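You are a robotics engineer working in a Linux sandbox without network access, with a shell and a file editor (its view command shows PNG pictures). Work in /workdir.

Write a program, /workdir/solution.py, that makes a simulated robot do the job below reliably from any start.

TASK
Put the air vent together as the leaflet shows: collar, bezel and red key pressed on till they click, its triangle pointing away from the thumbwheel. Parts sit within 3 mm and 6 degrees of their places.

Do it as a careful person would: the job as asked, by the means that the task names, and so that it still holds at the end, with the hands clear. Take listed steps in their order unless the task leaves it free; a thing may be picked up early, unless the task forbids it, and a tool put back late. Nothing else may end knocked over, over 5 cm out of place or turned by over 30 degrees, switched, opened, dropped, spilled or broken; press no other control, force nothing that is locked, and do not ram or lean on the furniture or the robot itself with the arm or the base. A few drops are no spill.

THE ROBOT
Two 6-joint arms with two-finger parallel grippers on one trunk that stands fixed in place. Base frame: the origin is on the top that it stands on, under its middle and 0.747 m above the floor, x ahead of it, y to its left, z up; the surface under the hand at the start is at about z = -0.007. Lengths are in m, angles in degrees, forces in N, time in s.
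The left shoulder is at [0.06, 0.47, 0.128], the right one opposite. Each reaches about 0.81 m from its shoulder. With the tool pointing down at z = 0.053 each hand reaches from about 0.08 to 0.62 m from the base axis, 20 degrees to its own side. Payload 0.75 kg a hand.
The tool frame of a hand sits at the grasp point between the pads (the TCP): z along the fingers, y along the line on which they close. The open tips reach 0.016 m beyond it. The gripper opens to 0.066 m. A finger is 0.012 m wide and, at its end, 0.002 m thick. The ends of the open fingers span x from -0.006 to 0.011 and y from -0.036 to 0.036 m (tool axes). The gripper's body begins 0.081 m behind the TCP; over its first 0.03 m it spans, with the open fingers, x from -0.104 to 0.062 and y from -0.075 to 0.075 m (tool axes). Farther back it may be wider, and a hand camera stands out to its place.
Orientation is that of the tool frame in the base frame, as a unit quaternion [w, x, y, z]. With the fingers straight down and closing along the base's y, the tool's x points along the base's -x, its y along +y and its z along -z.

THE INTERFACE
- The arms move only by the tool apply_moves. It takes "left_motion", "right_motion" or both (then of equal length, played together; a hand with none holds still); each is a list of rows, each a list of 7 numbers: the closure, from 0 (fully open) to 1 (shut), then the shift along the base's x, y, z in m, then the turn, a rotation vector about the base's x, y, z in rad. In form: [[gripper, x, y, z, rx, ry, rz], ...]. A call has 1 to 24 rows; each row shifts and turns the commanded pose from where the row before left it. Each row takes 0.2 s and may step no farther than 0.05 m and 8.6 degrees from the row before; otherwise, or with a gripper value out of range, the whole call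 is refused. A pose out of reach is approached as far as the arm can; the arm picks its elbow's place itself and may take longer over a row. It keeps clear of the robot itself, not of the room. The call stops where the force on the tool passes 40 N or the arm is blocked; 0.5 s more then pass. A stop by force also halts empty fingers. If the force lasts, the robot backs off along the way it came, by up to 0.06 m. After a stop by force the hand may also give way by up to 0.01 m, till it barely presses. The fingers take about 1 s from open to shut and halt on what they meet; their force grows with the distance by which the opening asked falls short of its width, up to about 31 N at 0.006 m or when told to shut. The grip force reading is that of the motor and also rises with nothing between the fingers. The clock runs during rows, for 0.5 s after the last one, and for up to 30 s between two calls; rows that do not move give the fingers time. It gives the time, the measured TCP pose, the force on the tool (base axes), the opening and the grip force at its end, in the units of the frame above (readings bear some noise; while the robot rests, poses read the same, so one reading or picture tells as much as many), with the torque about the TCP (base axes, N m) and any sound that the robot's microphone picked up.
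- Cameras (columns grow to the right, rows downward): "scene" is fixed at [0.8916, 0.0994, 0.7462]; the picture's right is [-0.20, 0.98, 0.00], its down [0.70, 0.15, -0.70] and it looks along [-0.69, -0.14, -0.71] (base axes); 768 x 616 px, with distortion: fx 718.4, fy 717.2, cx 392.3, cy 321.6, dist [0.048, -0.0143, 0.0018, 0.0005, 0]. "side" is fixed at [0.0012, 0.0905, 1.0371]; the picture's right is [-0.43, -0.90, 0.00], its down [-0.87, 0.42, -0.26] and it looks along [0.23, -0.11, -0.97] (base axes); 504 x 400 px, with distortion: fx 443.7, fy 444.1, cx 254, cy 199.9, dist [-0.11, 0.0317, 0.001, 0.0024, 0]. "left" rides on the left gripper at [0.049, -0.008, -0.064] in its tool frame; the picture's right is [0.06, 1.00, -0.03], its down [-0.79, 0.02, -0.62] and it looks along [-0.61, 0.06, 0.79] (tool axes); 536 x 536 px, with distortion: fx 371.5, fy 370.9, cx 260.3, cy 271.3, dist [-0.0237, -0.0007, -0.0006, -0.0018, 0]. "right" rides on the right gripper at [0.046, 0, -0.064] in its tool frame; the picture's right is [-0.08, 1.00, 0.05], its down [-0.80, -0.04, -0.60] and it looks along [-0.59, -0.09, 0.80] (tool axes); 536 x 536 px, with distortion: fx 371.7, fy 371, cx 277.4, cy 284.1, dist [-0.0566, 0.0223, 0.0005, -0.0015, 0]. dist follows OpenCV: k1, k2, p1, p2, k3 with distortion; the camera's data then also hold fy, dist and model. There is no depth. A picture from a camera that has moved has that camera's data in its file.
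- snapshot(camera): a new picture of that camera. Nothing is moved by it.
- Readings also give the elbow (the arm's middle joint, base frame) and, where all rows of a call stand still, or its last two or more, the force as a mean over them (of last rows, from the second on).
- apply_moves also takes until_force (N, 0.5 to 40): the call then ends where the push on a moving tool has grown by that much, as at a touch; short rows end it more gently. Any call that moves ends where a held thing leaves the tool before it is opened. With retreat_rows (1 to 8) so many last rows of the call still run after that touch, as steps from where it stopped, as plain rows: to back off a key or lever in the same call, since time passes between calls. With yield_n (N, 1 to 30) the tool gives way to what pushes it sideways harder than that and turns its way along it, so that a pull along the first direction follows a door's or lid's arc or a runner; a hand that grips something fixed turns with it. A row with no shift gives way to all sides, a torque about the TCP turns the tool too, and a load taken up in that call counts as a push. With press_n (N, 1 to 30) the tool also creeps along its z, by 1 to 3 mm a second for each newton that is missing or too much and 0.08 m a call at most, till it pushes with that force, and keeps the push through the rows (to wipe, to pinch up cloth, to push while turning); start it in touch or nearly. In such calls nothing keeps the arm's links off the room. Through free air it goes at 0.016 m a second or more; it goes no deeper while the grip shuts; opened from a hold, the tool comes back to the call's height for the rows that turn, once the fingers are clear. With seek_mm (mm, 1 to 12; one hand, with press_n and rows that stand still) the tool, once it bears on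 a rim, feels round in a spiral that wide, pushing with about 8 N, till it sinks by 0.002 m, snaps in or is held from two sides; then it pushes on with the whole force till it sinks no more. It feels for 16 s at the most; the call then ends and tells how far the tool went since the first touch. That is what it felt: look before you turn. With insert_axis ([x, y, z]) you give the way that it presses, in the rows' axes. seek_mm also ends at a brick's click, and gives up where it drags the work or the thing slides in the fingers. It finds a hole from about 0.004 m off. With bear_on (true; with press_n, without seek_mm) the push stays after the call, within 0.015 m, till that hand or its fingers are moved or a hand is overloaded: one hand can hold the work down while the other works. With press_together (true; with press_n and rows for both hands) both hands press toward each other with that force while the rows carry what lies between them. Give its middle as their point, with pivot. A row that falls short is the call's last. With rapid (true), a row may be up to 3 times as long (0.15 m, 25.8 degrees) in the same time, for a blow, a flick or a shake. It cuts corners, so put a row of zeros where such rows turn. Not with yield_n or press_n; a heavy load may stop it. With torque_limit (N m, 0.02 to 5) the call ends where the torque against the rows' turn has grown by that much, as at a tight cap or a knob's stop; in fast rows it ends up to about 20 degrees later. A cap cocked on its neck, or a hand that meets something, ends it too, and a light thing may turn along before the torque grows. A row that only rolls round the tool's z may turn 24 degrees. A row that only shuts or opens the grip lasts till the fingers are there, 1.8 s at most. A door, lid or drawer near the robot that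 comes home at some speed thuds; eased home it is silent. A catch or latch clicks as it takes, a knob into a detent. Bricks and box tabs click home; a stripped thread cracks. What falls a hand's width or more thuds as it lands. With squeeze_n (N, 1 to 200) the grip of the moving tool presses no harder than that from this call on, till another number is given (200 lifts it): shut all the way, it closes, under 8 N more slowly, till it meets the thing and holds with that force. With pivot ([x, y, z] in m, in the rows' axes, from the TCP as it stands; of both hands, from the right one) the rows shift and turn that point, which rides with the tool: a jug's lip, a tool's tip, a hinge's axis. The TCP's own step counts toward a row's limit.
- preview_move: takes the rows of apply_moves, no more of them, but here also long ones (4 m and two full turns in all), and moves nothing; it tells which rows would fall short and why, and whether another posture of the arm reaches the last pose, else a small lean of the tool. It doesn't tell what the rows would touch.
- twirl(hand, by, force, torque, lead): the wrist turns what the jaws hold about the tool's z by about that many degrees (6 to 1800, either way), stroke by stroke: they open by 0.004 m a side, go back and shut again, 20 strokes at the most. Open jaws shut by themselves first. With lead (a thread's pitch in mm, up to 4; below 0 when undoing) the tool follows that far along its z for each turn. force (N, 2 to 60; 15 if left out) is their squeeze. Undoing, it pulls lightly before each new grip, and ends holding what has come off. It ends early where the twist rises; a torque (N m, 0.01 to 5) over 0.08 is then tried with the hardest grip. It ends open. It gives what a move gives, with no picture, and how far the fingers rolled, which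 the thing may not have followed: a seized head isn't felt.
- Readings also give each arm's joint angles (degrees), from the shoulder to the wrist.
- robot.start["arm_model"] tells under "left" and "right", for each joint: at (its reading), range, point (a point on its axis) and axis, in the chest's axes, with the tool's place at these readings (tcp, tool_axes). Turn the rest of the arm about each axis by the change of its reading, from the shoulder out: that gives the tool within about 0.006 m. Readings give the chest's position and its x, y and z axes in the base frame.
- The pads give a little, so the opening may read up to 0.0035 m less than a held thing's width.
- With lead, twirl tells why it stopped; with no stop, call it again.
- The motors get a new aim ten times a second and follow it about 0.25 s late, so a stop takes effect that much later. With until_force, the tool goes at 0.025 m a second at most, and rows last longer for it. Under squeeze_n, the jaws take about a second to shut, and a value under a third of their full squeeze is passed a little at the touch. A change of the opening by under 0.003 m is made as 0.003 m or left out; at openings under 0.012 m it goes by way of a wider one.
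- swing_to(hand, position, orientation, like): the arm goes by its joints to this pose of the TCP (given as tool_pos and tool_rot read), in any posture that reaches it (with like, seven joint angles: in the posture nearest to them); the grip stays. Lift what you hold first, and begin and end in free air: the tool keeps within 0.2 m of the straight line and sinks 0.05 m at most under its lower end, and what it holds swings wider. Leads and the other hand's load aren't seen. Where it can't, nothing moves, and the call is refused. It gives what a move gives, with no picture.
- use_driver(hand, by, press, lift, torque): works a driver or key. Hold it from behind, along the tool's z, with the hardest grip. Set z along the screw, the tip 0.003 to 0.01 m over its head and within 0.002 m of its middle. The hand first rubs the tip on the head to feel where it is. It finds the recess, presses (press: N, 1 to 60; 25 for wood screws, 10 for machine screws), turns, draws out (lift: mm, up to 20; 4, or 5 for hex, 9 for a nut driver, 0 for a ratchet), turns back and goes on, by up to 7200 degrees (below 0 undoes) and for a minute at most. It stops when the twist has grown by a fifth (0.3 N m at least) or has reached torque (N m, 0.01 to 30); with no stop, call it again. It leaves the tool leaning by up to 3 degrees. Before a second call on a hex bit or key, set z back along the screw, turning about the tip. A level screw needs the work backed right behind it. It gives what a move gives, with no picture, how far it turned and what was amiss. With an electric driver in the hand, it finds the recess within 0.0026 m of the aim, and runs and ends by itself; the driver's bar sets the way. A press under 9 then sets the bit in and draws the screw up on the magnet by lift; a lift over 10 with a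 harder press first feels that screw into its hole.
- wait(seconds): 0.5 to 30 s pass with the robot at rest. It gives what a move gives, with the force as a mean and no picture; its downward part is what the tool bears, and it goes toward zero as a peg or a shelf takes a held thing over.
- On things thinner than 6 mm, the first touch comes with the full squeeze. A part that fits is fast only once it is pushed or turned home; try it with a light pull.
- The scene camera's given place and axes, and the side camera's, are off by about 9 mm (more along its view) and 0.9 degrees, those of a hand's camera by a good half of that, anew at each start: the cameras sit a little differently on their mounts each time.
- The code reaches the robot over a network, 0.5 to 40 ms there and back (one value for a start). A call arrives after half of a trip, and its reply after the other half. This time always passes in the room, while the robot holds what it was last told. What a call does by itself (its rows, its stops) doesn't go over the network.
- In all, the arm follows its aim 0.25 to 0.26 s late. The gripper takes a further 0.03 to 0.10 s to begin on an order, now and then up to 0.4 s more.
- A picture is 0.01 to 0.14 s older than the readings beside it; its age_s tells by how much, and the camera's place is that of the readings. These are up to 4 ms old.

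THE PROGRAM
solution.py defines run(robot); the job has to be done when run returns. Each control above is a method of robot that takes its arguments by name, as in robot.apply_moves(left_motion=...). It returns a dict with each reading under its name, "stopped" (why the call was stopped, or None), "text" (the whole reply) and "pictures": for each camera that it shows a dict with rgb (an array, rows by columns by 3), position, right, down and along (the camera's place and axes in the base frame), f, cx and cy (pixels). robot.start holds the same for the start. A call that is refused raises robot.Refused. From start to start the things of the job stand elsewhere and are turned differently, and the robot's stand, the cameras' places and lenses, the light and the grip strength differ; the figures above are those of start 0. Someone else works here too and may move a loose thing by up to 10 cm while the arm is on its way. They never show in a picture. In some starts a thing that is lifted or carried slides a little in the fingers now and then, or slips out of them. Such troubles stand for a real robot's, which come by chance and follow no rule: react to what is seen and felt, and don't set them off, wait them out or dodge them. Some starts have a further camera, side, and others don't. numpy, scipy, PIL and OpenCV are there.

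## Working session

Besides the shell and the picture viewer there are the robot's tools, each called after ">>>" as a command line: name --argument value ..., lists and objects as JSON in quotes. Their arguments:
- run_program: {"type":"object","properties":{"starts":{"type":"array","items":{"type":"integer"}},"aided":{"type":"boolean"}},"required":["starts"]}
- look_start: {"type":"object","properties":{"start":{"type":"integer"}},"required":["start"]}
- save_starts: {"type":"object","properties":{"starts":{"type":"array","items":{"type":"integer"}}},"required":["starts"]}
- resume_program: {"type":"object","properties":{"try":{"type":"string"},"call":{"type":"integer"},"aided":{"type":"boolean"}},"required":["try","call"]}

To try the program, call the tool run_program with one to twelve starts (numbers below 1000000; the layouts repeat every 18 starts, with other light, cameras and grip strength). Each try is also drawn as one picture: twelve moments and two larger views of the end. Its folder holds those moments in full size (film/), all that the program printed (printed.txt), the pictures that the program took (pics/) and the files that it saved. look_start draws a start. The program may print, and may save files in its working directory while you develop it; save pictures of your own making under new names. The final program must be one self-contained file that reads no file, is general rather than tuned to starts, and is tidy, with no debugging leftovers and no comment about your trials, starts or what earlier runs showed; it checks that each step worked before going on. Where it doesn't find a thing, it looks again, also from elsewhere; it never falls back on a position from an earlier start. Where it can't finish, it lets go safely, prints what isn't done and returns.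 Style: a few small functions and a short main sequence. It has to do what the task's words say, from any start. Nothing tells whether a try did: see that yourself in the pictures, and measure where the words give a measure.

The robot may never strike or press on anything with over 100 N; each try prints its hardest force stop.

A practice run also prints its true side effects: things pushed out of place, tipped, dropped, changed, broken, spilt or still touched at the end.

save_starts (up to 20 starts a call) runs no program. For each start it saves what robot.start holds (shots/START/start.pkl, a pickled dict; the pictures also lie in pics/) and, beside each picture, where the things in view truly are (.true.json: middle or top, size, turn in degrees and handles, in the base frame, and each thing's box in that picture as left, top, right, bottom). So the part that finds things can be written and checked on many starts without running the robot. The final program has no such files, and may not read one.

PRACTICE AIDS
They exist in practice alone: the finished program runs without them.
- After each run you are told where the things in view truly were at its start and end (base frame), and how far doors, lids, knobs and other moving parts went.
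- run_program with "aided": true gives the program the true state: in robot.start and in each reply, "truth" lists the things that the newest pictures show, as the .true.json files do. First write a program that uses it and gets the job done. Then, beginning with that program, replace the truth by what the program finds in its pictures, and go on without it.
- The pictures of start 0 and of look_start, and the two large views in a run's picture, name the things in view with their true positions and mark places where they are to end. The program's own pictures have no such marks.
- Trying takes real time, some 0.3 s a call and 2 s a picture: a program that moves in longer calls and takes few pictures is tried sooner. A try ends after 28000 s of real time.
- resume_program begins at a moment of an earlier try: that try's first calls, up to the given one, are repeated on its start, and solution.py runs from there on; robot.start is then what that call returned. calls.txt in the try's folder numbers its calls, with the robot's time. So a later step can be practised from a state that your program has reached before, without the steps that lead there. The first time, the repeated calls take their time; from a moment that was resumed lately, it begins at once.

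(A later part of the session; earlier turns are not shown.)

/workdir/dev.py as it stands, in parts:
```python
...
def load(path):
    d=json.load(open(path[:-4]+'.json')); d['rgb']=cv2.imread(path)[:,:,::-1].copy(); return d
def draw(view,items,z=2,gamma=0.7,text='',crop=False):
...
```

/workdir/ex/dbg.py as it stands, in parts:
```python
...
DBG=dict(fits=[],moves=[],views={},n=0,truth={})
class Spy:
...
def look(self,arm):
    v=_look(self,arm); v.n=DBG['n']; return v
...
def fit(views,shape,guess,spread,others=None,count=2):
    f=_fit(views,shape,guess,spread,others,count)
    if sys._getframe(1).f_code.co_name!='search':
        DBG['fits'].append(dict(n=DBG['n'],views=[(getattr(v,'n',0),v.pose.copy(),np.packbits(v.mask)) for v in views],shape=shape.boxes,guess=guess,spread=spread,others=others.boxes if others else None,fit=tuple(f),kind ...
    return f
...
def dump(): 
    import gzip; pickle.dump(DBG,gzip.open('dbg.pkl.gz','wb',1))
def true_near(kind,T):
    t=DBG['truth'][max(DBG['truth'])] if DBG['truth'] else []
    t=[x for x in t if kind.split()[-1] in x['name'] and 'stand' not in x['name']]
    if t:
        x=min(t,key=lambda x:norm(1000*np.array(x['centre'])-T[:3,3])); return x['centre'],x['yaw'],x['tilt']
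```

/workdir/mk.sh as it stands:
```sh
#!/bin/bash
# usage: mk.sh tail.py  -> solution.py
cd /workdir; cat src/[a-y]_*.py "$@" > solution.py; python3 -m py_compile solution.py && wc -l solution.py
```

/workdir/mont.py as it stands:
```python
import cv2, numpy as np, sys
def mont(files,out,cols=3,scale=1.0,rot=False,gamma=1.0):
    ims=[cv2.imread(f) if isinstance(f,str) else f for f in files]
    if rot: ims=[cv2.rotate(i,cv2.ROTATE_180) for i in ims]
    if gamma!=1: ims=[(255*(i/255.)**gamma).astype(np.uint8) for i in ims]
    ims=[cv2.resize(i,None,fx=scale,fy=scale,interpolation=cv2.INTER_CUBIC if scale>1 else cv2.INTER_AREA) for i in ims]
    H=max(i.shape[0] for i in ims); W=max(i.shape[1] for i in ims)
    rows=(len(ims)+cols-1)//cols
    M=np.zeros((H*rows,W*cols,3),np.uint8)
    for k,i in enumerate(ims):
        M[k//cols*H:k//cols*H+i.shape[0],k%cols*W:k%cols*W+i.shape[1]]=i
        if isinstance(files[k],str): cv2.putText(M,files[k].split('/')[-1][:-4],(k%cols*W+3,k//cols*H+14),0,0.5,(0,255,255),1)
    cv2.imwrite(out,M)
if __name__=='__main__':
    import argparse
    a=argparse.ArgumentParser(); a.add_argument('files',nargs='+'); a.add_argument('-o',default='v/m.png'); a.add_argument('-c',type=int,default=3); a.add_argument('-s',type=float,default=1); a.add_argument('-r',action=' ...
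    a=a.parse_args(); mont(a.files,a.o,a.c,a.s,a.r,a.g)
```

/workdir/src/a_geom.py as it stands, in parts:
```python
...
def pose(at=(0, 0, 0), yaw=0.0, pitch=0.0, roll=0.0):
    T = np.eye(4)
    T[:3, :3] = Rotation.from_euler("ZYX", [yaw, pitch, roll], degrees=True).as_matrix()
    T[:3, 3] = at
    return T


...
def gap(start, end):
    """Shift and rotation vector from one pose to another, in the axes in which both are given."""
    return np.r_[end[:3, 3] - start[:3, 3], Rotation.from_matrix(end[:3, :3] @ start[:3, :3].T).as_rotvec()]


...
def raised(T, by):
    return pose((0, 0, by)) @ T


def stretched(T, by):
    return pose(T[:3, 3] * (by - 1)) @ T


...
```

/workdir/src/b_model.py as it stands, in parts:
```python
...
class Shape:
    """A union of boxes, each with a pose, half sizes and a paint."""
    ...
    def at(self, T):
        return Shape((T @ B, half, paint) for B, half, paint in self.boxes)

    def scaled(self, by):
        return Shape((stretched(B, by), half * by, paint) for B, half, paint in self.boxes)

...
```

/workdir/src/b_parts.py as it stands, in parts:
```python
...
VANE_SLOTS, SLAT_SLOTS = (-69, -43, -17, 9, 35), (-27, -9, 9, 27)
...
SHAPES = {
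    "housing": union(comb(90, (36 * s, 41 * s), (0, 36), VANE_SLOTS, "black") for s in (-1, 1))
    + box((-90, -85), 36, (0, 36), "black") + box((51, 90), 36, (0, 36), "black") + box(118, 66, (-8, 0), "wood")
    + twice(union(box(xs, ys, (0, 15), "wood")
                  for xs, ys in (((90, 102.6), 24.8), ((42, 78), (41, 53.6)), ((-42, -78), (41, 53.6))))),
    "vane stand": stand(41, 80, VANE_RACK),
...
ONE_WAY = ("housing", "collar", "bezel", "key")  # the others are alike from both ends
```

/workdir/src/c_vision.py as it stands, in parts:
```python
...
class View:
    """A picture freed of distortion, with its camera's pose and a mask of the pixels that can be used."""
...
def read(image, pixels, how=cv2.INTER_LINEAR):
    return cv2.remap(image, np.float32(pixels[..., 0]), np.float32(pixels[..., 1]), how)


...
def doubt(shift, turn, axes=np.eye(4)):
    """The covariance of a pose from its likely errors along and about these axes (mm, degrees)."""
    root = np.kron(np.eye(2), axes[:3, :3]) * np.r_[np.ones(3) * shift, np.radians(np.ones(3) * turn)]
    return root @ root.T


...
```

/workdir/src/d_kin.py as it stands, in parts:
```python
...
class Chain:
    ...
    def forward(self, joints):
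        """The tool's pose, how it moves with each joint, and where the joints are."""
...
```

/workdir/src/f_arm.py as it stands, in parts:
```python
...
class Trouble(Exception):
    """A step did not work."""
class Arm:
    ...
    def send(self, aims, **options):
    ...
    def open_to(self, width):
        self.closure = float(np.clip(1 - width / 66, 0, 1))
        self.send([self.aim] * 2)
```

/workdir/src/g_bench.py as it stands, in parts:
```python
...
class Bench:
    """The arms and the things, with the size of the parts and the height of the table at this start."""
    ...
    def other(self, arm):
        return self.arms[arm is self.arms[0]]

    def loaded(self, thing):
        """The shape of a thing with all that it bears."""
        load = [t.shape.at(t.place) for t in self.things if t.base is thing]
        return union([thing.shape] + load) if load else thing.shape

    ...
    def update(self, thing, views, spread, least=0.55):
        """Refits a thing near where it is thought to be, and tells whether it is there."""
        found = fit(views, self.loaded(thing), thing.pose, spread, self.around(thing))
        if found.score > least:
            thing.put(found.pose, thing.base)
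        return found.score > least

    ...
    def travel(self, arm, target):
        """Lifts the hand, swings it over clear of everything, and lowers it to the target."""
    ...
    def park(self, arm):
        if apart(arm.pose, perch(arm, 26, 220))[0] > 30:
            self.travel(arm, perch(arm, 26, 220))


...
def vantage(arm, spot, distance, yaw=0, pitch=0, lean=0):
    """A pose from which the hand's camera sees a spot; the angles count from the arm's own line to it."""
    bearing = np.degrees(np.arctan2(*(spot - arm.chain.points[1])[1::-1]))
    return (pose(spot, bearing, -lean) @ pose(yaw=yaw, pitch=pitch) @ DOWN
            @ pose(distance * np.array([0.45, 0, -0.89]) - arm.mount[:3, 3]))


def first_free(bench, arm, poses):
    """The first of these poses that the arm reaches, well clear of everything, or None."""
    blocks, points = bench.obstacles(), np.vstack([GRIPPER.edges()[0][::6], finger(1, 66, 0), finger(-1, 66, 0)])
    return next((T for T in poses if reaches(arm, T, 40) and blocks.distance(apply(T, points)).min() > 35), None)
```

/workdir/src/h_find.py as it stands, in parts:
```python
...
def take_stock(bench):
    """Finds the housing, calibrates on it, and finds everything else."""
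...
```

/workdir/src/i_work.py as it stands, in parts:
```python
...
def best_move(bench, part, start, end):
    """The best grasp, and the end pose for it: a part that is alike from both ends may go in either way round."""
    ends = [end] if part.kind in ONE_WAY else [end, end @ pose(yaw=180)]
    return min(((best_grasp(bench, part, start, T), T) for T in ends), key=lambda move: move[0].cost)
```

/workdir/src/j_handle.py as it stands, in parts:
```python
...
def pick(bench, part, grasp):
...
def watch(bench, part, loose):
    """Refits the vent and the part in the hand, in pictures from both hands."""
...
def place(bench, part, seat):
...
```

```bash
cd /workdir && cat src/i_work.py src/j_handle.py ex/dbg.py ex/e1.py dev.py
```

```text
# ---------------------------------------------------------------- choosing a grasp

# Where the fingertips may go on a part: a point, the turn of the closing line from the part's y, and the width there.
GRIPS = {
    "vane": [((0, 0, -1), 0, 3.2)],
    "slat": [((x, 0, 0), 0, 4) for x in (0, -24, 24)],
    "tabbed slat": [((0, 0, 6), 0, 8)],
    "collar": [((8, y, 21), 0, 5) for y in (-38.5, 38.5)],
    "thumbwheel": [((0, 0, 6.5), 90, 12)],
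    "bezel": [((x, y, 8.8), 0, 5) for y in (-38.5, 38.5) for x in (18,)],
    "key": [((0, 0, 4), 0, 21), ((0, 0, 4), 90, 24)],
}
Grasp = collections.namedtuple("Grasp", "arm tool width cost")  # tool: the tool's pose in the part's frame


def strain(arm, T, width, blocks):
    """How awkward it is to have the hand there; infinite where it can't be done."""
    if not (reaches(arm, T) and reaches(arm, raised(T, 35))):
        return np.inf
    fingers = np.vstack([finger(side, width + 4, back) for side in (-1, 1) for back in (0, 5, 10, 18, 28, 40, 55)])
    near, far = (blocks.distance(apply(T, points)).min() for points in (fingers, GRIPPER.edges()[0][::6]))
    if near < 0.2 or far < 6:
        return np.inf
    joints = np.degrees(arm.chain.inverse(T))
    return max(3 - near, 0) / 2 + max(30 - far, 0) / 8 + max(55 - joints[2], 0) / 12 + max(abs(joints[5]) - 140, 0) / 15


def best_grasp(bench, part, start, end):
    """The easiest way for one hand to take a part from one pose to another."""
    blocks, best = bench.obstacles(part), Grasp(None, None, 0, np.inf)
    for arm, (point, yaw, width), flip, pitch in itertools.product(bench.arms, GRIPS[part.kind], (0, 180),
                                                                  (0, 12, -12, 24, -24, 36, -36)):
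        tool = pose(np.array(point) * bench.scale + [0, 0, abs(pitch) / 24], yaw + flip, pitch) @ DOWN @ inv(TIP)
        cost = abs(pitch) / 20 + (pitch < 0) * 0.2
        for T in (end, start):
            cost += strain(arm, T @ tool, width * bench.scale, blocks) if cost < best.cost else 0
        if cost < best.cost:
            best = Grasp(arm, tool, width * bench.scale, cost)
    return best


def best_move(bench, part, start, end):
    """The best grasp, and the end pose for it: a part that is alike from both ends may go in either way round."""
    ends = [end] if part.kind in ONE_WAY else [end, end @ pose(yaw=180)]
    return min(((best_grasp(bench, part, start, T), T) for T in ends), key=lambda move: move[0].cost)


# ---------------------------------------------------------------- handling a part

# Heights over its seat, and turns, at which a part is lined up on its way down. A vane is hardly shorter than the
# housing is wide, so it goes in askew.
GATES = {"vane": ((25, 20), (11, 20), (11, 0)), "slat": ((24, 0), (9, 0)), "tabbed slat": ((24, 0), (9, 0)),
         "collar": ((17, 0), (9.5, 0)), "thumbwheel": ((23, 0), (10.5, 0)), "bezel": ((17, 0), (9, 0)), "key": ((8, 0),)}


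def sight(bench, arm, part, shift, turn):
    """Refits a part that lies on the table or in a slot, in a picture from this hand."""
    views = [bench.look(arm)]
    there = bench.update(part.base or part, views, doubt((shift, shift, 1.5), (0.4, 0.4, turn)))
    if not there or part.base and not bench.update(part, views, doubt((0.7, 0.4, 0.3), (2, 0.3, 0.4), part.pose), 0.45):
        raise Trouble(f"the {part.kind} is not where it was")


def pick(bench, part, grasp):
    arm = grasp.arm
    bench.park(bench.other(arm))
    arm.closure = 1 - (grasp.width + 11) / 66
    bench.travel(arm, raised(part.pose @ grasp.tool, 45))
    sight(bench, arm, part, 6, 3)
    arm.glide(raised(part.pose @ grasp.tool, 20), 1.5)
    sight(bench, arm, part, 1.5, 1)
    arm.glide(part.pose @ grasp.tool)
    held = inv(arm.pose) @ part.pose
    arm.open_to(0)
    if abs(arm.width + 1.5 - grasp.width) > 3:
        raise Trouble(f"the fingers did not close on the {part.kind}")
    slide = to_step(held @ grasp.tool) * [1, 0, 1, 0, 1, 0]
    part.put(arm.pose @ from_step(slide) @ inv(grasp.tool), arm)
    arm.glide(raised(arm.pose, 24), 3)


def watch(bench, part, loose):
    """Refits the vent and the part in the hand, in pictures from both hands."""
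    arm, housing = part.base, bench.housing
    own, across = bench.look(arm), bench.look(bench.other(arm))
    if not bench.update(housing, [own], doubt(2, 0.5)):
        raise Trouble("the housing is not where it was")
    found = fit([across], bench.loaded(housing), housing.pose, doubt(2.5, 0.5), bench.around(housing))
    across.pose = housing.pose @ inv(found.pose) @ across.pose
    spread = loose ** 2 * doubt((1, 0.3, 1), (1, 2.5, 0.5), arm.pose)
    if not bench.update(part, [own, across][:1 + (found.score > 0.55)], spread, 0.45):
        raise Trouble(f"the {part.kind} is not in the hand")


def place(bench, part, seat):
    arm, other = part.base, bench.other(part.base)

    def tool_at(height, turn=0):
        return bench.housing.pose @ seat @ pose((0, 0, height), turn) @ inv(part.place)

    bench.travel(arm, tool_at(35))
    spot = (bench.housing.pose @ seat)[:3, 3]
    bench.travel(other, first_free(bench, other, (vantage(other, spot, 310, 0, pitch) for pitch in (-28, -20, -12))))
    watch(bench, part, 2)
    for height, turn in GATES[part.kind]:
        arm.glide(tool_at(height, turn))
        watch(bench, part, 0.7)
        print(part.kind, height, 'miss', gap(seat @ pose((0, 0, height), turn), inv(bench.housing.pose) @ part.pose) * [1, 1, 1, 57, 57, 57])
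        arm.glide(tool_at(height, turn))
    arm.glide(tool_at(0.3), 1)
    watch(bench, part, 1)
    print(part.kind, 'down', gap(seat, inv(bench.housing.pose) @ part.pose) * [1, 1, 1, 57, 57, 57], arm.width)
    arm.open_to(arm.width + 10)
    part.put(part.pose, bench.housing)
    arm.glide(raised(arm.pose, 18), 3)


# ---- debugging
import pickle, time, sys
np.set_printoptions(precision=1,suppress=True,linewidth=200)
DBG=dict(fits=[],moves=[],views={},n=0,truth={})
class Spy:
    def __init__(s,r): s.r=r; s.start=r.start; s.Refused=r.Refused
    def __getattr__(s,name):
        def call(**k):
            o=getattr(s.r,name)(**k); DBG['n']+=1
            t=o.get('truth') or []
            if t: DBG['truth'][DBG['n']]=t['things'] if isinstance(t,dict) else t
            if name!='snapshot': DBG['moves'].append((DBG['n'],name,k,{a:b for a,b in o.items() if a not in('pictures','truth')}))
            return o
        return call
_look=Bench.look
def look(self,arm):
    v=_look(self,arm); v.n=DBG['n']; return v
Bench.look=look
_fit=fit
def fit(views,shape,guess,spread,others=None,count=2):
    f=_fit(views,shape,guess,spread,others,count)
    if sys._getframe(1).f_code.co_name!='search':
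        DBG['fits'].append(dict(n=DBG['n'],views=[(getattr(v,'n',0),v.pose.copy(),np.packbits(v.mask)) for v in views],shape=shape.boxes,guess=guess,spread=spread,others=others.boxes if others else None,fit=tuple(f),kind=getattr(sys._getframe(1).f_locals.get('thing'),'kind','')))
    return f
fit_=fit
def dump(): 
    import gzip; pickle.dump(DBG,gzip.open('dbg.pkl.gz','wb',1))
def true_near(kind,T):
    t=DBG['truth'][max(DBG['truth'])] if DBG['truth'] else []
    t=[x for x in t if kind.split()[-1] in x['name'] and 'stand' not in x['name']]
    if t:
        x=min(t,key=lambda x:norm(1000*np.array(x['centre'])-T[:3,3])); return x['centre'],x['yaw'],x['tilt']

def run(robot):
    b=Bench(Spy(robot)); t0=time.time()
    try:
        take_stock(b); print('stock',round(time.time()-t0),DBG['n'],b.scale,b.table)
        for t in b.things:
            if not t.base: print(t.kind,t.pose[:3,3],round(yaw_of(t.pose)))
        jobs=[('vane',pose((x,0,32.8),90)) for x in VANE_SLOTS]+[('collar',pose((0,0,30)))]
        for kind,seat in jobs:
            p=next(t for t in b.things if t.kind==kind and t.base is not b.housing)
            g,end=best_move(b,p,p.pose,b.housing.pose@stretched(seat,b.scale)); seat=inv(b.housing.pose)@end
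            pick(b,p,g); h0=p.place; place(b,p,seat); b.look(b.other(g.arm)); print(DBG['n'],true_near(kind,p.pose),round(time.time()-t0))
    except Trouble as e: print('TROUBLE',e)
    finally: dump()
import os
os.environ['OMP_NUM_THREADS']=os.environ['OPENBLAS_NUM_THREADS']='1'
import json, glob, pickle, time, sys
for _f in sorted(glob.glob('/workdir/src/[a-y]_*.py')): exec(compile(open(_f).read(),_f,'exec'))
from mont import mont
np.set_printoptions(precision=2,suppress=True,linewidth=200)
def load(path):
    d=json.load(open(path[:-4]+'.json')); d['rgb']=cv2.imread(path)[:,:,::-1].copy(); return d
def draw(view,items,z=2,gamma=0.7,text='',crop=False):
    im=(255*(view.rgb[:,:,::-1]/255)**gamma).astype(np.uint8)
    im[view.mask==0]=im[view.mask==0]*0.7+[0,40,0]
    im=cv2.resize(im,None,fx=z,fy=z,interpolation=cv2.INTER_CUBIC); allp=[]
    for k,it in enumerate(items):
        p,n,c,_=outline(view,*it,most=3000)
        if len(p)==0: continue
        px=motion(view,it[1],p)[0]; m,cl=nearest_edges(view,px,n,c,1.2); allp.append(px)
        for q,nn,mm,cc in zip(px,n,m,cl):
            q=(q+.5)*z-.5; t=np.array([nn[1],-nn[0]])*1.5
            cv2.line(im,tuple(np.int32((q-t)*16)),tuple(np.int32((q+t)*16)),[(0,255,0),(255,255,0),(0,255,255)][k%3] if abs(mm)<1.5 and cc>0.25 else (0,0,255),1,cv2.LINE_AA,4)
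    if crop and allp:
        a=np.vstack(allp); lo=np.maximum(a.min(0)-15,0)*z; hi=(a.max(0)+15)*z; im=im[int(lo[1]):int(hi[1]),int(lo[0]):int(hi[0])].copy()
    if view.step==2: im=cv2.rotate(im,cv2.ROTATE_180)
    cv2.putText(im,text,(3,16),0,0.55,(0,255,255),1)
    return im
SV=[0,1,2,4,7,9,11,12,13,15,16,17]
NM={'vent housing':'housing','vent collar':'collar','vent bezel':'bezel','hazard key':'key'}
def truth(s,d=None):
    T={}
    for k in (s%18,s%18+18):
        for f in glob.glob(f'/workdir/shots/{k}/pics/*.true.json'):
            for t in json.load(open(f))['things']: T[t['name']]=t
    if d: T.update(d['TRU'])
    sc=T['vent collar']['size'][0]*1000/185.6; tz=T['vent collar']['foot_top_z'][0]*1000
    out={NM.get(n,n):pose((t['centre'][0]*1000,t['centre'][1]*1000,tz+sc*{'vent housing':8,'thumbwheel':17,'tabbed slat':24.8}.get(n,0)),t['yaw']) for n,t in T.items()}
    return out,sc,tz
def sv(s): return pickle.load(open(f'/workdir/data/sv/{s}.pkl','rb'))
def calviews(s):
    d=sv(s); x,S=pickle.load(open('/workdir/data/cal.pkl','rb'))[s]; V=[]
    for p in d['P']:
        v=View(p['pic']); v.tag=p['tag']
        if p['tag']!='fixed':
            k=('left','right').index(p['side']); m=moved(p['mount'],x[12*k+6:][:6]); hide_fingers(v,m,p['width']); v.pose=Chain(d['start'],p['side']).forward(p['joints']+x[12*k:][:6])[0]@m
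        V.append(v)
    return (V,*truth(s,d))
def wire(v,shape,z=1,im=None,col=(0,255,0)):
    if im is None: im=cv2.resize((255*(v.rgb[:,:,::-1]/255)**.6).astype(np.uint8),None,fx=z,fy=z,interpolation=cv2.INTER_CUBIC)
    for B,h,_ in shape.boxes:
        c=np.array(list(itertools.product((-1,1),repeat=3))); P=apply(inv(v.pose)@B,c*h); p=(v.project(P)+.5)*z-.5
        for i in range(8):
            for j in range(i):
                if np.abs(c[i]-c[j]).sum()==2 and min(P[i,2],P[j,2])>20: cv2.line(im,tuple(np.int32(p[i]*16)),tuple(np.int32(p[j]*16)),col,1,cv2.LINE_AA,4)
    return im
```

```bash
cd /workdir && ls runs runs/010_start0 runs/010_start0/pics | head -120; cat runs/010_start0/printed.txt; cat mont.py
```

```text
runs:
003_start0
004_start6
006_start6
007_start6
008_start2
008_start7
009_start0
009_start1
009_start11
009_start12
009_start13
009_start15
009_start16
009_start17
009_start4
009_start9
010_start0

runs/010_start0:
calls.txt
dbg.pkl.gz
film
film.png
pics
printed.txt
solution.py

runs/010_start0/pics:
000_left.json
000_left.png
000_right.json
000_right.png
000_scene.json
000_scene.png
000_side.json
000_side.png
004_left.json
004_left.png
006_left.json
006_left.png
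008_left.json
008_left.png
010_left.json
010_left.png
013_right.json
013_right.png
015_right.json
015_right.png
017_right.json
017_right.png
019_right.json
019_right.png
022_left.json
022_left.png
024_left.json
024_left.png
027_left.json
027_left.png
029_left.json
029_left.png
032_left.json
032_left.png
036_left.json
036_left.png
039_left.json
039_left.png
041_left.json
041_left.png
045_right.json
045_right.png
048_right.json
048_right.png
050_right.json
050_right.png
053_right.json
053_right.png
055_right.json
055_right.png
059_right.json
059_right.png
062_right.json
062_right.png
064_right.json
064_right.png
068_left.json
068_left.png
074_left.json
074_left.png
092_left.json
092_left.png
093_right.json
093_right.png
103_left.json
103_left.png
104_right.json
104_right.png
116_left.json
116_left.png
117_right.json
117_right.png
129_left.json
129_left.png
130_right.json
130_right.png
136_left.json
136_left.png
137_right.json
137_right.png
143_right.json
143_right.png
147_left.json
147_left.png
152_left.json
152_left.png
stock 108 52 1.0046393749160005 -7.060066451628393
housing [301.2   0.5   1. ] -90
leaflet [534.2  77.9  -6.7] -90
vane stand [291.9 214.6  -5.9] 177
slat stand [ 227.9 -239.    -7.2] 77
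collar [438.3 186.8  -6.7] -102
bezel [ 440.7 -253.7   -6.7] -95
key [497.6 -82.9  -7.2] 52
thumbwheel [167.6 -93.5   9.7] 143
vane 25 miss [-0.4 -0.5  1.  -0.3 -0.1  0.2]
vane 11 miss [-0.5 -0.1  0.2  0.4  0.3  0.1]
vane 11 miss [0.6 0.2 0.7 0.6 0.2 0. ]
vane down [-0.1 -0.7  1.1 -0.6  0.2  0.2] 2.4
124 ([0.296, 0.068, 0.03], 0.0, 0) 178
TROUBLE the vane is not where it was
import cv2, numpy as np, sys
def mont(files,out,cols=3,scale=1.0,rot=False,gamma=1.0):
    ims=[cv2.imread(f) if isinstance(f,str) else f for f in files]
    if rot: ims=[cv2.rotate(i,cv2.ROTATE_180) for i in ims]
    if gamma!=1: ims=[(255*(i/255.)**gamma).astype(np.uint8) for i in ims]
    ims=[cv2.resize(i,None,fx=scale,fy=scale,interpolation=cv2.INTER_CUBIC if scale>1 else cv2.INTER_AREA) for i in ims]
    H=max(i.shape[0] for i in ims); W=max(i.shape[1] for i in ims)
    rows=(len(ims)+cols-1)//cols
    M=np.zeros((H*rows,W*cols,3),np.uint8)
    for k,i in enumerate(ims):
        M[k//cols*H:k//cols*H+i.shape[0],k%cols*W:k%cols*W+i.shape[1]]=i
        if isinstance(files[k],str): cv2.putText(M,files[k].split('/')[-1][:-4],(k%cols*W+3,k//cols*H+14),0,0.5,(0,255,255),1)
    cv2.imwrite(out,M)
if __name__=='__main__':
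    import argparse
    a=argparse.ArgumentParser(); a.add_argument('files',nargs='+'); a.add_argument('-o',default='v/m.png'); a.add_argument('-c',type=int,default=3); a.add_argument('-s',type=float,default=1); a.add_argument('-r',action='store_true'); a.add_argument('-g',type=float,default=1)
    a=a.parse_args(); mont(a.files,a.o,a.c,a.s,a.r,a.g)
```

```bash
cd /workdir && cat > sf.py <<'E'
# usage: sf.py RUN [fit indices]  -> lists fits or draws them to v/f.png
from dev import *
import gzip
def rundir(r): return sorted(glob.glob(f'/workdir/runs/{r}*'))[0] if not os.path.isdir(f'/workdir/runs/{r}') else f'/workdir/runs/{r}'
def dbg(r): return pickle.load(gzip.open(rundir(r)+'/dbg.pkl.gz'))
def views_of(r,f):
    out=[]
    for n,P,m in f['views']:
        fs=glob.glob(f'{rundir(r)}/pics/{n:03d}_*.png') if isinstance(n,int) else [f'{rundir(r)}/pics/{n}.png']
        v=View(load(fs[0])); v.pose=P; v.mask=np.unpackbits(m)[:v.mask.size].reshape(v.mask.shape); out.append(v)
    return out
if __name__=='__main__':
    r=sys.argv[1]; D=dbg(r)
    if len(sys.argv)==2:
        for i,f in enumerate(D['fits']): print(i,f['n'],[v[0] for v in f['views']],f['kind'],'%.2f %d'%f['fit'][1:],gap(f['guess'],f['fit'][0])*[1,1,1,57,57,57])
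    else:
        ims=[]
        for i in map(int,sys.argv[2:]):
            f=D['fits'][i]
            for v in views_of(r,f):
                ims.append(draw(v,[(Shape(f['shape']),f['fit'][0],Shape(f['others']) if f['others'] else None)],z=float(os.environ.get('Z',1.5)),text=f"{i} {f['kind']} {f['fit'][1]:.2f}",crop=bool(os.environ.get('CROP'))))
        mont(ims,'v/f.png',int(os.environ.get('C',2)))
E
python3 sf.py 010_start0 | tail -32; head -20 runs/010_start0/calls.txt | cut -c1-200;  tail -12 runs/010_start0/calls.txt | cut -c1-200
```

```text
7 34 [34]  0.95 464 [-0.05 -0.21  0.02 -0.02  0.06  0.03]
8 37 [37]  0.90 536 [-10.18 -11.61  -6.68  -1.89   3.08  -1.09]
9 39 [39]  0.82 517 [ 0.51 -0.29 -3.54  0.25 -0.1  -0.36]
10 41 [41]  0.92 465 [ 8.6   0.88 -1.03  0.29 -0.45 -0.2 ]
11 43 [43]  0.90 561 [ 0.8  -0.56 -0.7   0.09  0.15  0.06]
12 45 [45]  0.93 543 [ 0.71 -0.59  0.17  0.21 -0.25  0.08]
13 48 [48]  0.90 506 [-0.1  -0.03 -0.39 -0.08  0.01  0.09]
14 50 [50]  0.92 532 [ 0.07  0.35  0.39  0.29 -0.03  0.21]
15 52 [52]  0.95 469 [-0.05 -0.   -0.12  0.26 -0.04  0.05]
16 55 [55] vane stand 0.62 286 [ 0.71 -0.57 -1.17  0.42  0.04  0.04]
17 55 [55] vane 0.61 66 [-0.11 -0.14  0.01  0.27 -0.01 -0.07]
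18 61 [61] vane stand 0.62 206 [ 0.01  0.11 -0.01  0.03  0.08  0.12]
19 61 [61] vane 0.53 69 [ 0.02 -0.02  0.01 -0.18  0.01 -0.04]
20 77 [76] housing 0.91 143 [ 0.01  0.47 -0.11 -0.19  0.1   0.05]
21 77 [77]  0.93 486 [ 0.3  -0.37  0.57  0.36 -0.08  0.02]
22 77 [76, 77] vane 0.58 109 [-0.33 -0.07 -0.1   0.04  0.4  -0.31]
23 88 [87] housing 0.74 159 [-0.   -0.41  0.19  0.03 -0.04 -0.1 ]
24 88 [88]  0.93 470 [ 0.38 -0.05  0.36  0.26 -0.01  0.14]
25 88 [87, 88] vane 0.63 95 [-0.11  0.03  0.5  -0.03  0.16 -0.05]
26 100 [99] housing 0.71 133 [ 0.29  0.13 -0.15  0.11 -0.24  0.03]
27 100 [100]  0.92 471 [ 0.11 -0.16  0.55  0.18  0.2   0.12]
28 100 [99, 100] vane 0.65 109 [-0.04 -0.01  0.26  0.33 -0.41  0.18]
29 112 [111] housing 0.82 122 [-0.18  0.24 -0.39 -0.07  0.28  0.11]
30 112 [112]  0.92 451 [ 0.28 -0.4   0.99  0.24 -0.07  0.01]
31 112 [111, 112] vane 0.69 113 [ 0.01  0.    0.    0.02 -0.29  0.04]
32 119 [118] housing 0.81 107 [-0.35  0.21 -0.65 -0.11  0.23  0.1 ]
33 119 [119]  0.90 475 [ 0.6  -0.55  1.57  0.19 -0.22 -0.14]
34 119 [118, 119] vane 0.67 120 [-0.5   0.04 -0.78  0.13  0.83  0.37]
35 127 [127] vane stand 0.61 283 [-0.76 -0.31  0.08 -0.2  -0.03 -0.06]
36 127 [127] vane 0.48 58 [-0.11 -0.03  0.01  0.41 -0.03 -0.21]
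37 132 [132] vane stand 0.57 225 [ 0.11 -0.39  0.56 -0.44 -0.15 -0.15]
38 132 [132] vane 0.29 67 [ 0.02  0.1  -0.02  0.37 -0.03  0.1 ]
1 3.6 s apply_moves
2 7.1 s apply_moves
3 7.1 s snapshot
4 8.5 s apply_moves
5 8.5 s snapshot
6 9.8 s apply_moves
7 9.8 s snapshot
8 11.1 s apply_moves
9 11.2 s snapshot
10 13.7 s apply_moves
11 13.7 s snapshot
12 15.2 s apply_moves
13 15.2 s snapshot
14 16.6 s apply_moves
15 16.6 s snapshot
16 17.9 s apply_moves
17 17.9 s snapshot
18 29.6 s apply_moves
19 29.6 s snapshot
20 32.4 s apply_moves
121 189.2 s apply_moves
122 190.0 s apply_moves
123 190.7 s apply_moves
124 190.7 s snapshot
125 194.5 s apply_moves
126 198.6 s apply_moves
127 198.6 s snapshot
128 199.7 s apply_moves
129 200.4 s apply_moves
130 201.2 s apply_moves
131 201.9 s apply_moves
132 201.9 s snapshot
```

```bash
cd /workdir && python3 - <<'E'
import re
s=open('sf.py').read()
s=s.replace("""        fs=glob.glob(f'{rundir(r)}/pics/{n:03d}_*.png') if isinstance(n,int) else [f'{rundir(r)}/pics/{n}.png']
        v=View(load(fs[0]));""","""        v=View(load(picfile(r,n)));""")
s=s.replace("def views_of","""def picfile(r,n):
    calls=[int(l.split()[0]) for l in open(rundir(r)+'/calls.txt') if 'snapshot' in l]
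    fs=sorted(glob.glob(f'{rundir(r)}/pics/*.png'),key=lambda f:int(os.path.basename(f).split('_')[0]))
    return fs[len(fs)-len(calls)+calls.index(n)]
def views_of""")
open('sf.py','w').write(s)
E
python3 sf.py 010_start0 35 36 37 38
```

```text
(no output)
```

View /workdir/v/f.png

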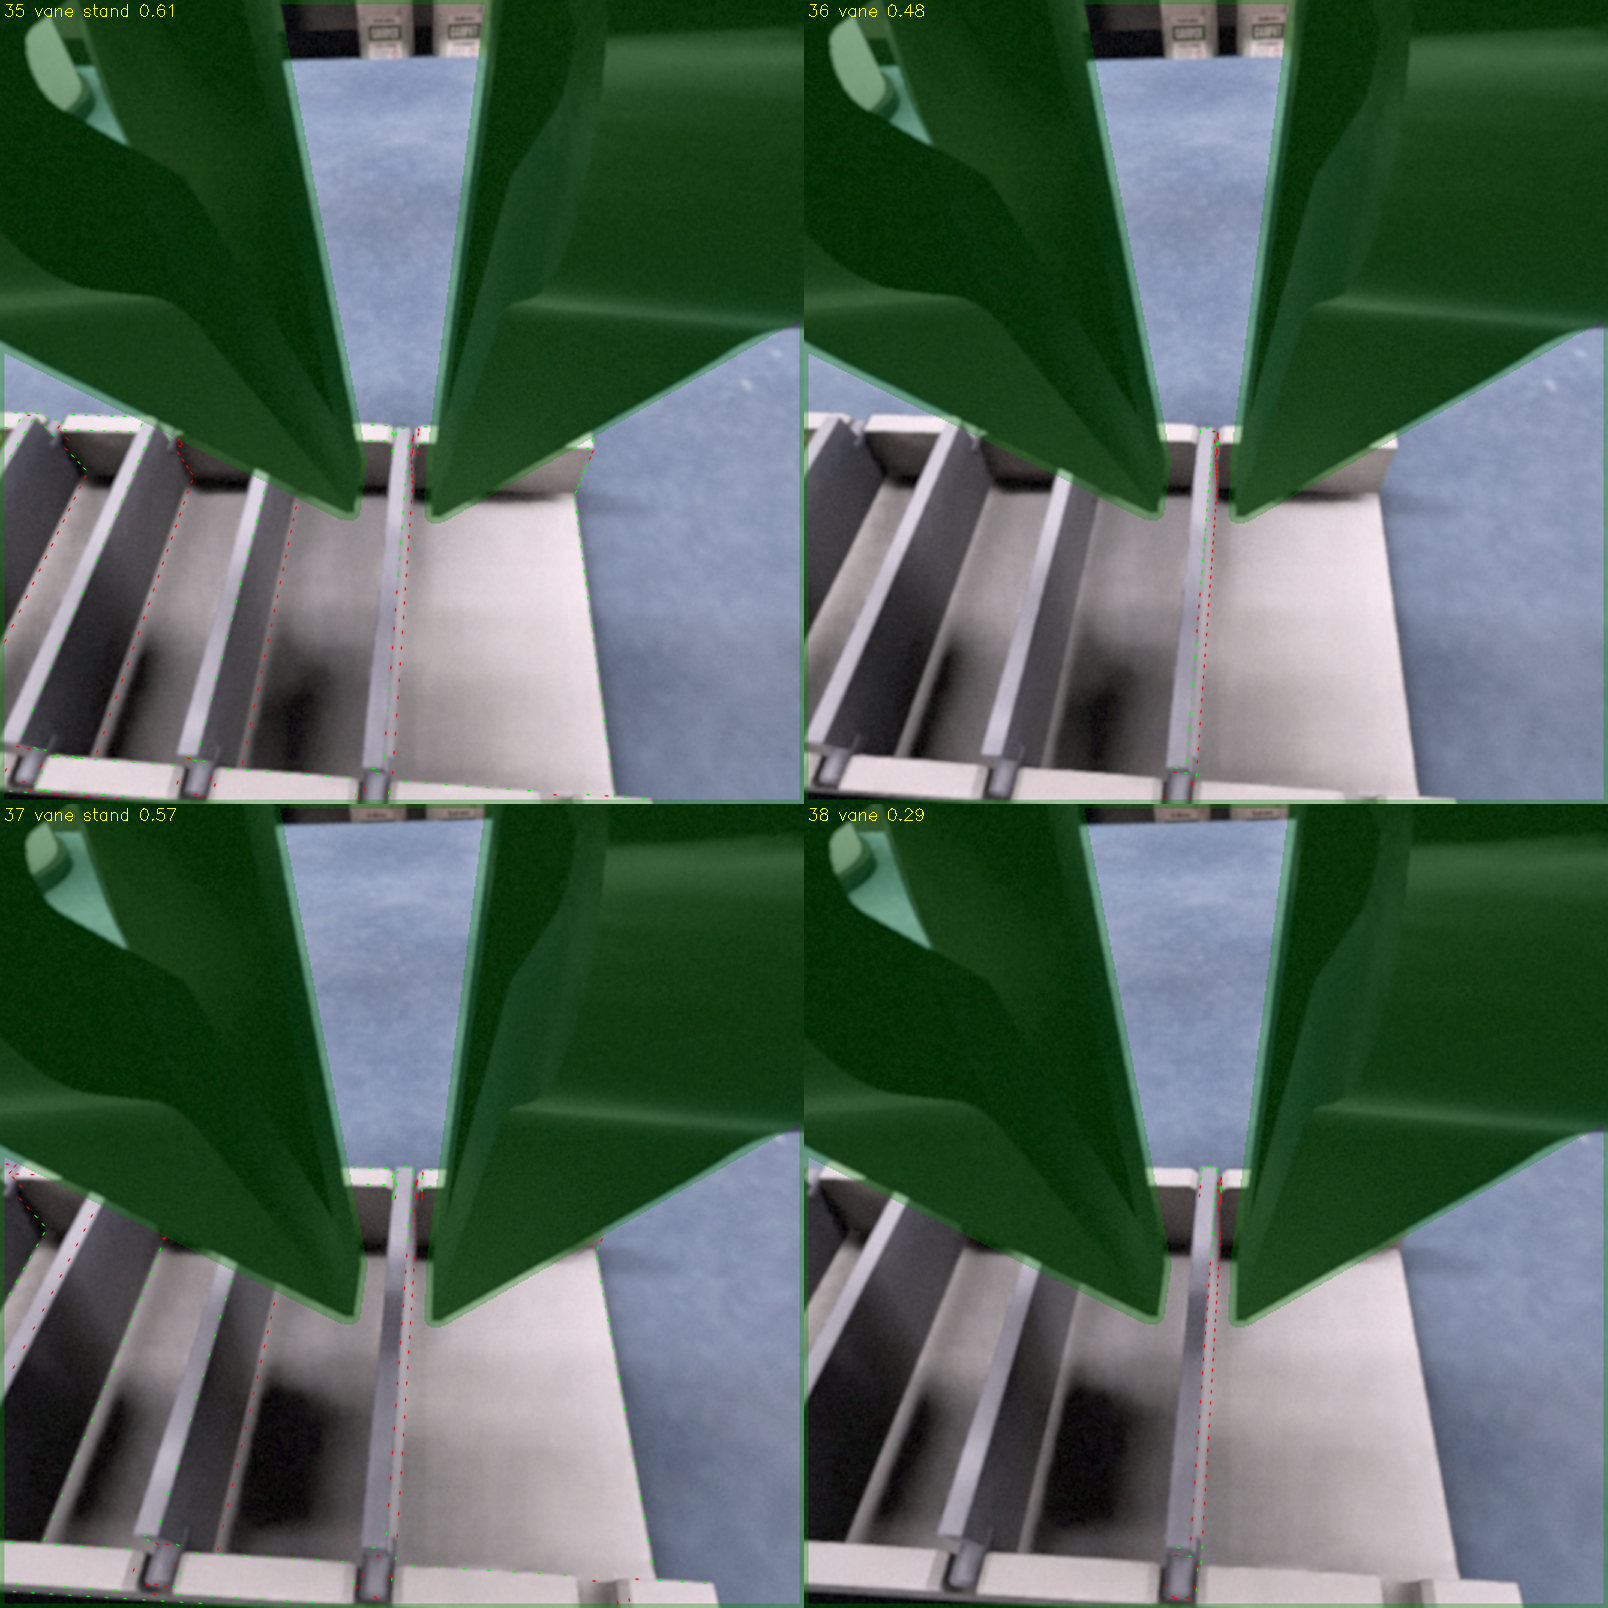

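```bash
cd /workdir && python3 - <<'E'
s=open('src/j_handle.py').read()
a=s.index("    views = [bench.look(arm)]\n    there"); b=s.index("def pick")
s=s[:a]+'''    if not bench.update(part.base or part, [bench.look(arm)], doubt((shift, shift, 1.5), (0.4, 0.4, turn)), 0.45):
        raise Trouble(f"the {part.kind} is not where it was")


'''+s[b:]
s=s.replace("raised(part.pose @ grasp.tool, 45))","raised(part.pose @ grasp.tool, 35))")
s=s.replace('''    arm.open_to(arm.width + 10)
''','''    if part.kind in ONE_WAY:
        press(bench, arm)
        watch(bench, part, 2)
        print(part.kind, 'pressed', gap(seat, inv(bench.housing.pose) @ part.pose) * [1, 1, 1, 57, 57, 57], arm.width)
    arm.open_to(arm.width + 10)
''')
s=s.replace("spread, 0.45):\n        raise Trouble(f\"the {part.kind} is not in","spread, 0.25):\n        raise Trouble(f\"the {part.kind} is not in").replace("[own], doubt(2, 0.5))","[own], doubt(2, 0.5), 0.3)")
open('src/j_handle.py','w').write(s)
E
cat > ex/e2.py <<'E'

STIFF=np.array([43,265,227,10,37,10.])*1000
def press(bench,arm):
    rest=arm.aim.copy(); J=arm.chain.forward(arm.joints+arm.offsets)[1]; T0=arm.pose
    for F in (0,6,12,18,24,30):
        r=arm.send([rest-J[2]*F/STIFF]*3)
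        print('  press',F,gap(T0,arm.pose)*[1,1,1,57,57,57],r[arm.side+'_force'],[l for l in r['text'].split('\n') if 'sound' in l.lower() or 'click' in l.lower()])
        if 'click' in r['text']: break
    arm.send([rest]*2)
def run(robot):
    b=Bench(Spy(robot)); t0=time.time()
    try:
        take_stock(b); print('stock',round(time.time()-t0),DBG['n'],b.scale,b.table)
        st=next(t for t in b.things if t.kind=='slat stand')
        arm=b.arms[int(st.pose[1,3]<0)]; b.park(b.other(arm)); V=[]
        for pitch in (-15,15):
            T=first_free(b,arm,(vantage(arm,st.pose[:3,3],240,0,pitch,lean) for lean in range(0,45,5)))
            if T is not None: b.travel(arm,T); V.append(b.look(arm))
        b.update(st,V,doubt(2,.5))
        S=[t for t in b.things if t.base is st]; tab=Shape(SHAPES['tabbed slat'].boxes[:1]).scaled(b.scale)
        sc=[fit(V,tab,t.pose,doubt(.5,.5),b.loaded(st).at(st.pose)).score for t in S]; print('tab',np.round(np.array(sc)*100))
        t=S[np.argmax(sc)]; t.kind='tabbed slat'; t.shape=SHAPES[t.kind].scaled(b.scale)
        jobs=[('vane',pose((x,0,32.8),90)) for x in VANE_SLOTS]+[('collar',pose((0,0,30))),('tabbed slat',pose((-17,-9,62.8)))]+[('slat',pose((-17,y,62.8))) for y in (-27,9,27)]+[('thumbwheel',pose((73,-14,62.8))),('bezel',pose((0,0,60))),('key',pose((73,22,74)))]
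        for kind,seat in jobs:
            p=next(t for t in b.things if t.kind==kind and t.base is not b.housing)
            g,end=best_move(b,p,p.pose,b.housing.pose@stretched(seat,b.scale)); seat=inv(b.housing.pose)@end
            if g.arm is None: raise Trouble('no grasp '+kind)
            pick(b,p,g); h0=p.place; place(b,p,seat); b.look(b.other(g.arm)); print(DBG['n'],true_near(kind,p.pose),round(time.time()-t0))
    except Trouble as e: print('TROUBLE',e)
    finally: dump()
E
./mk.sh ex/dbg.py ex/e2.py
```

```text
984 solution.py
```

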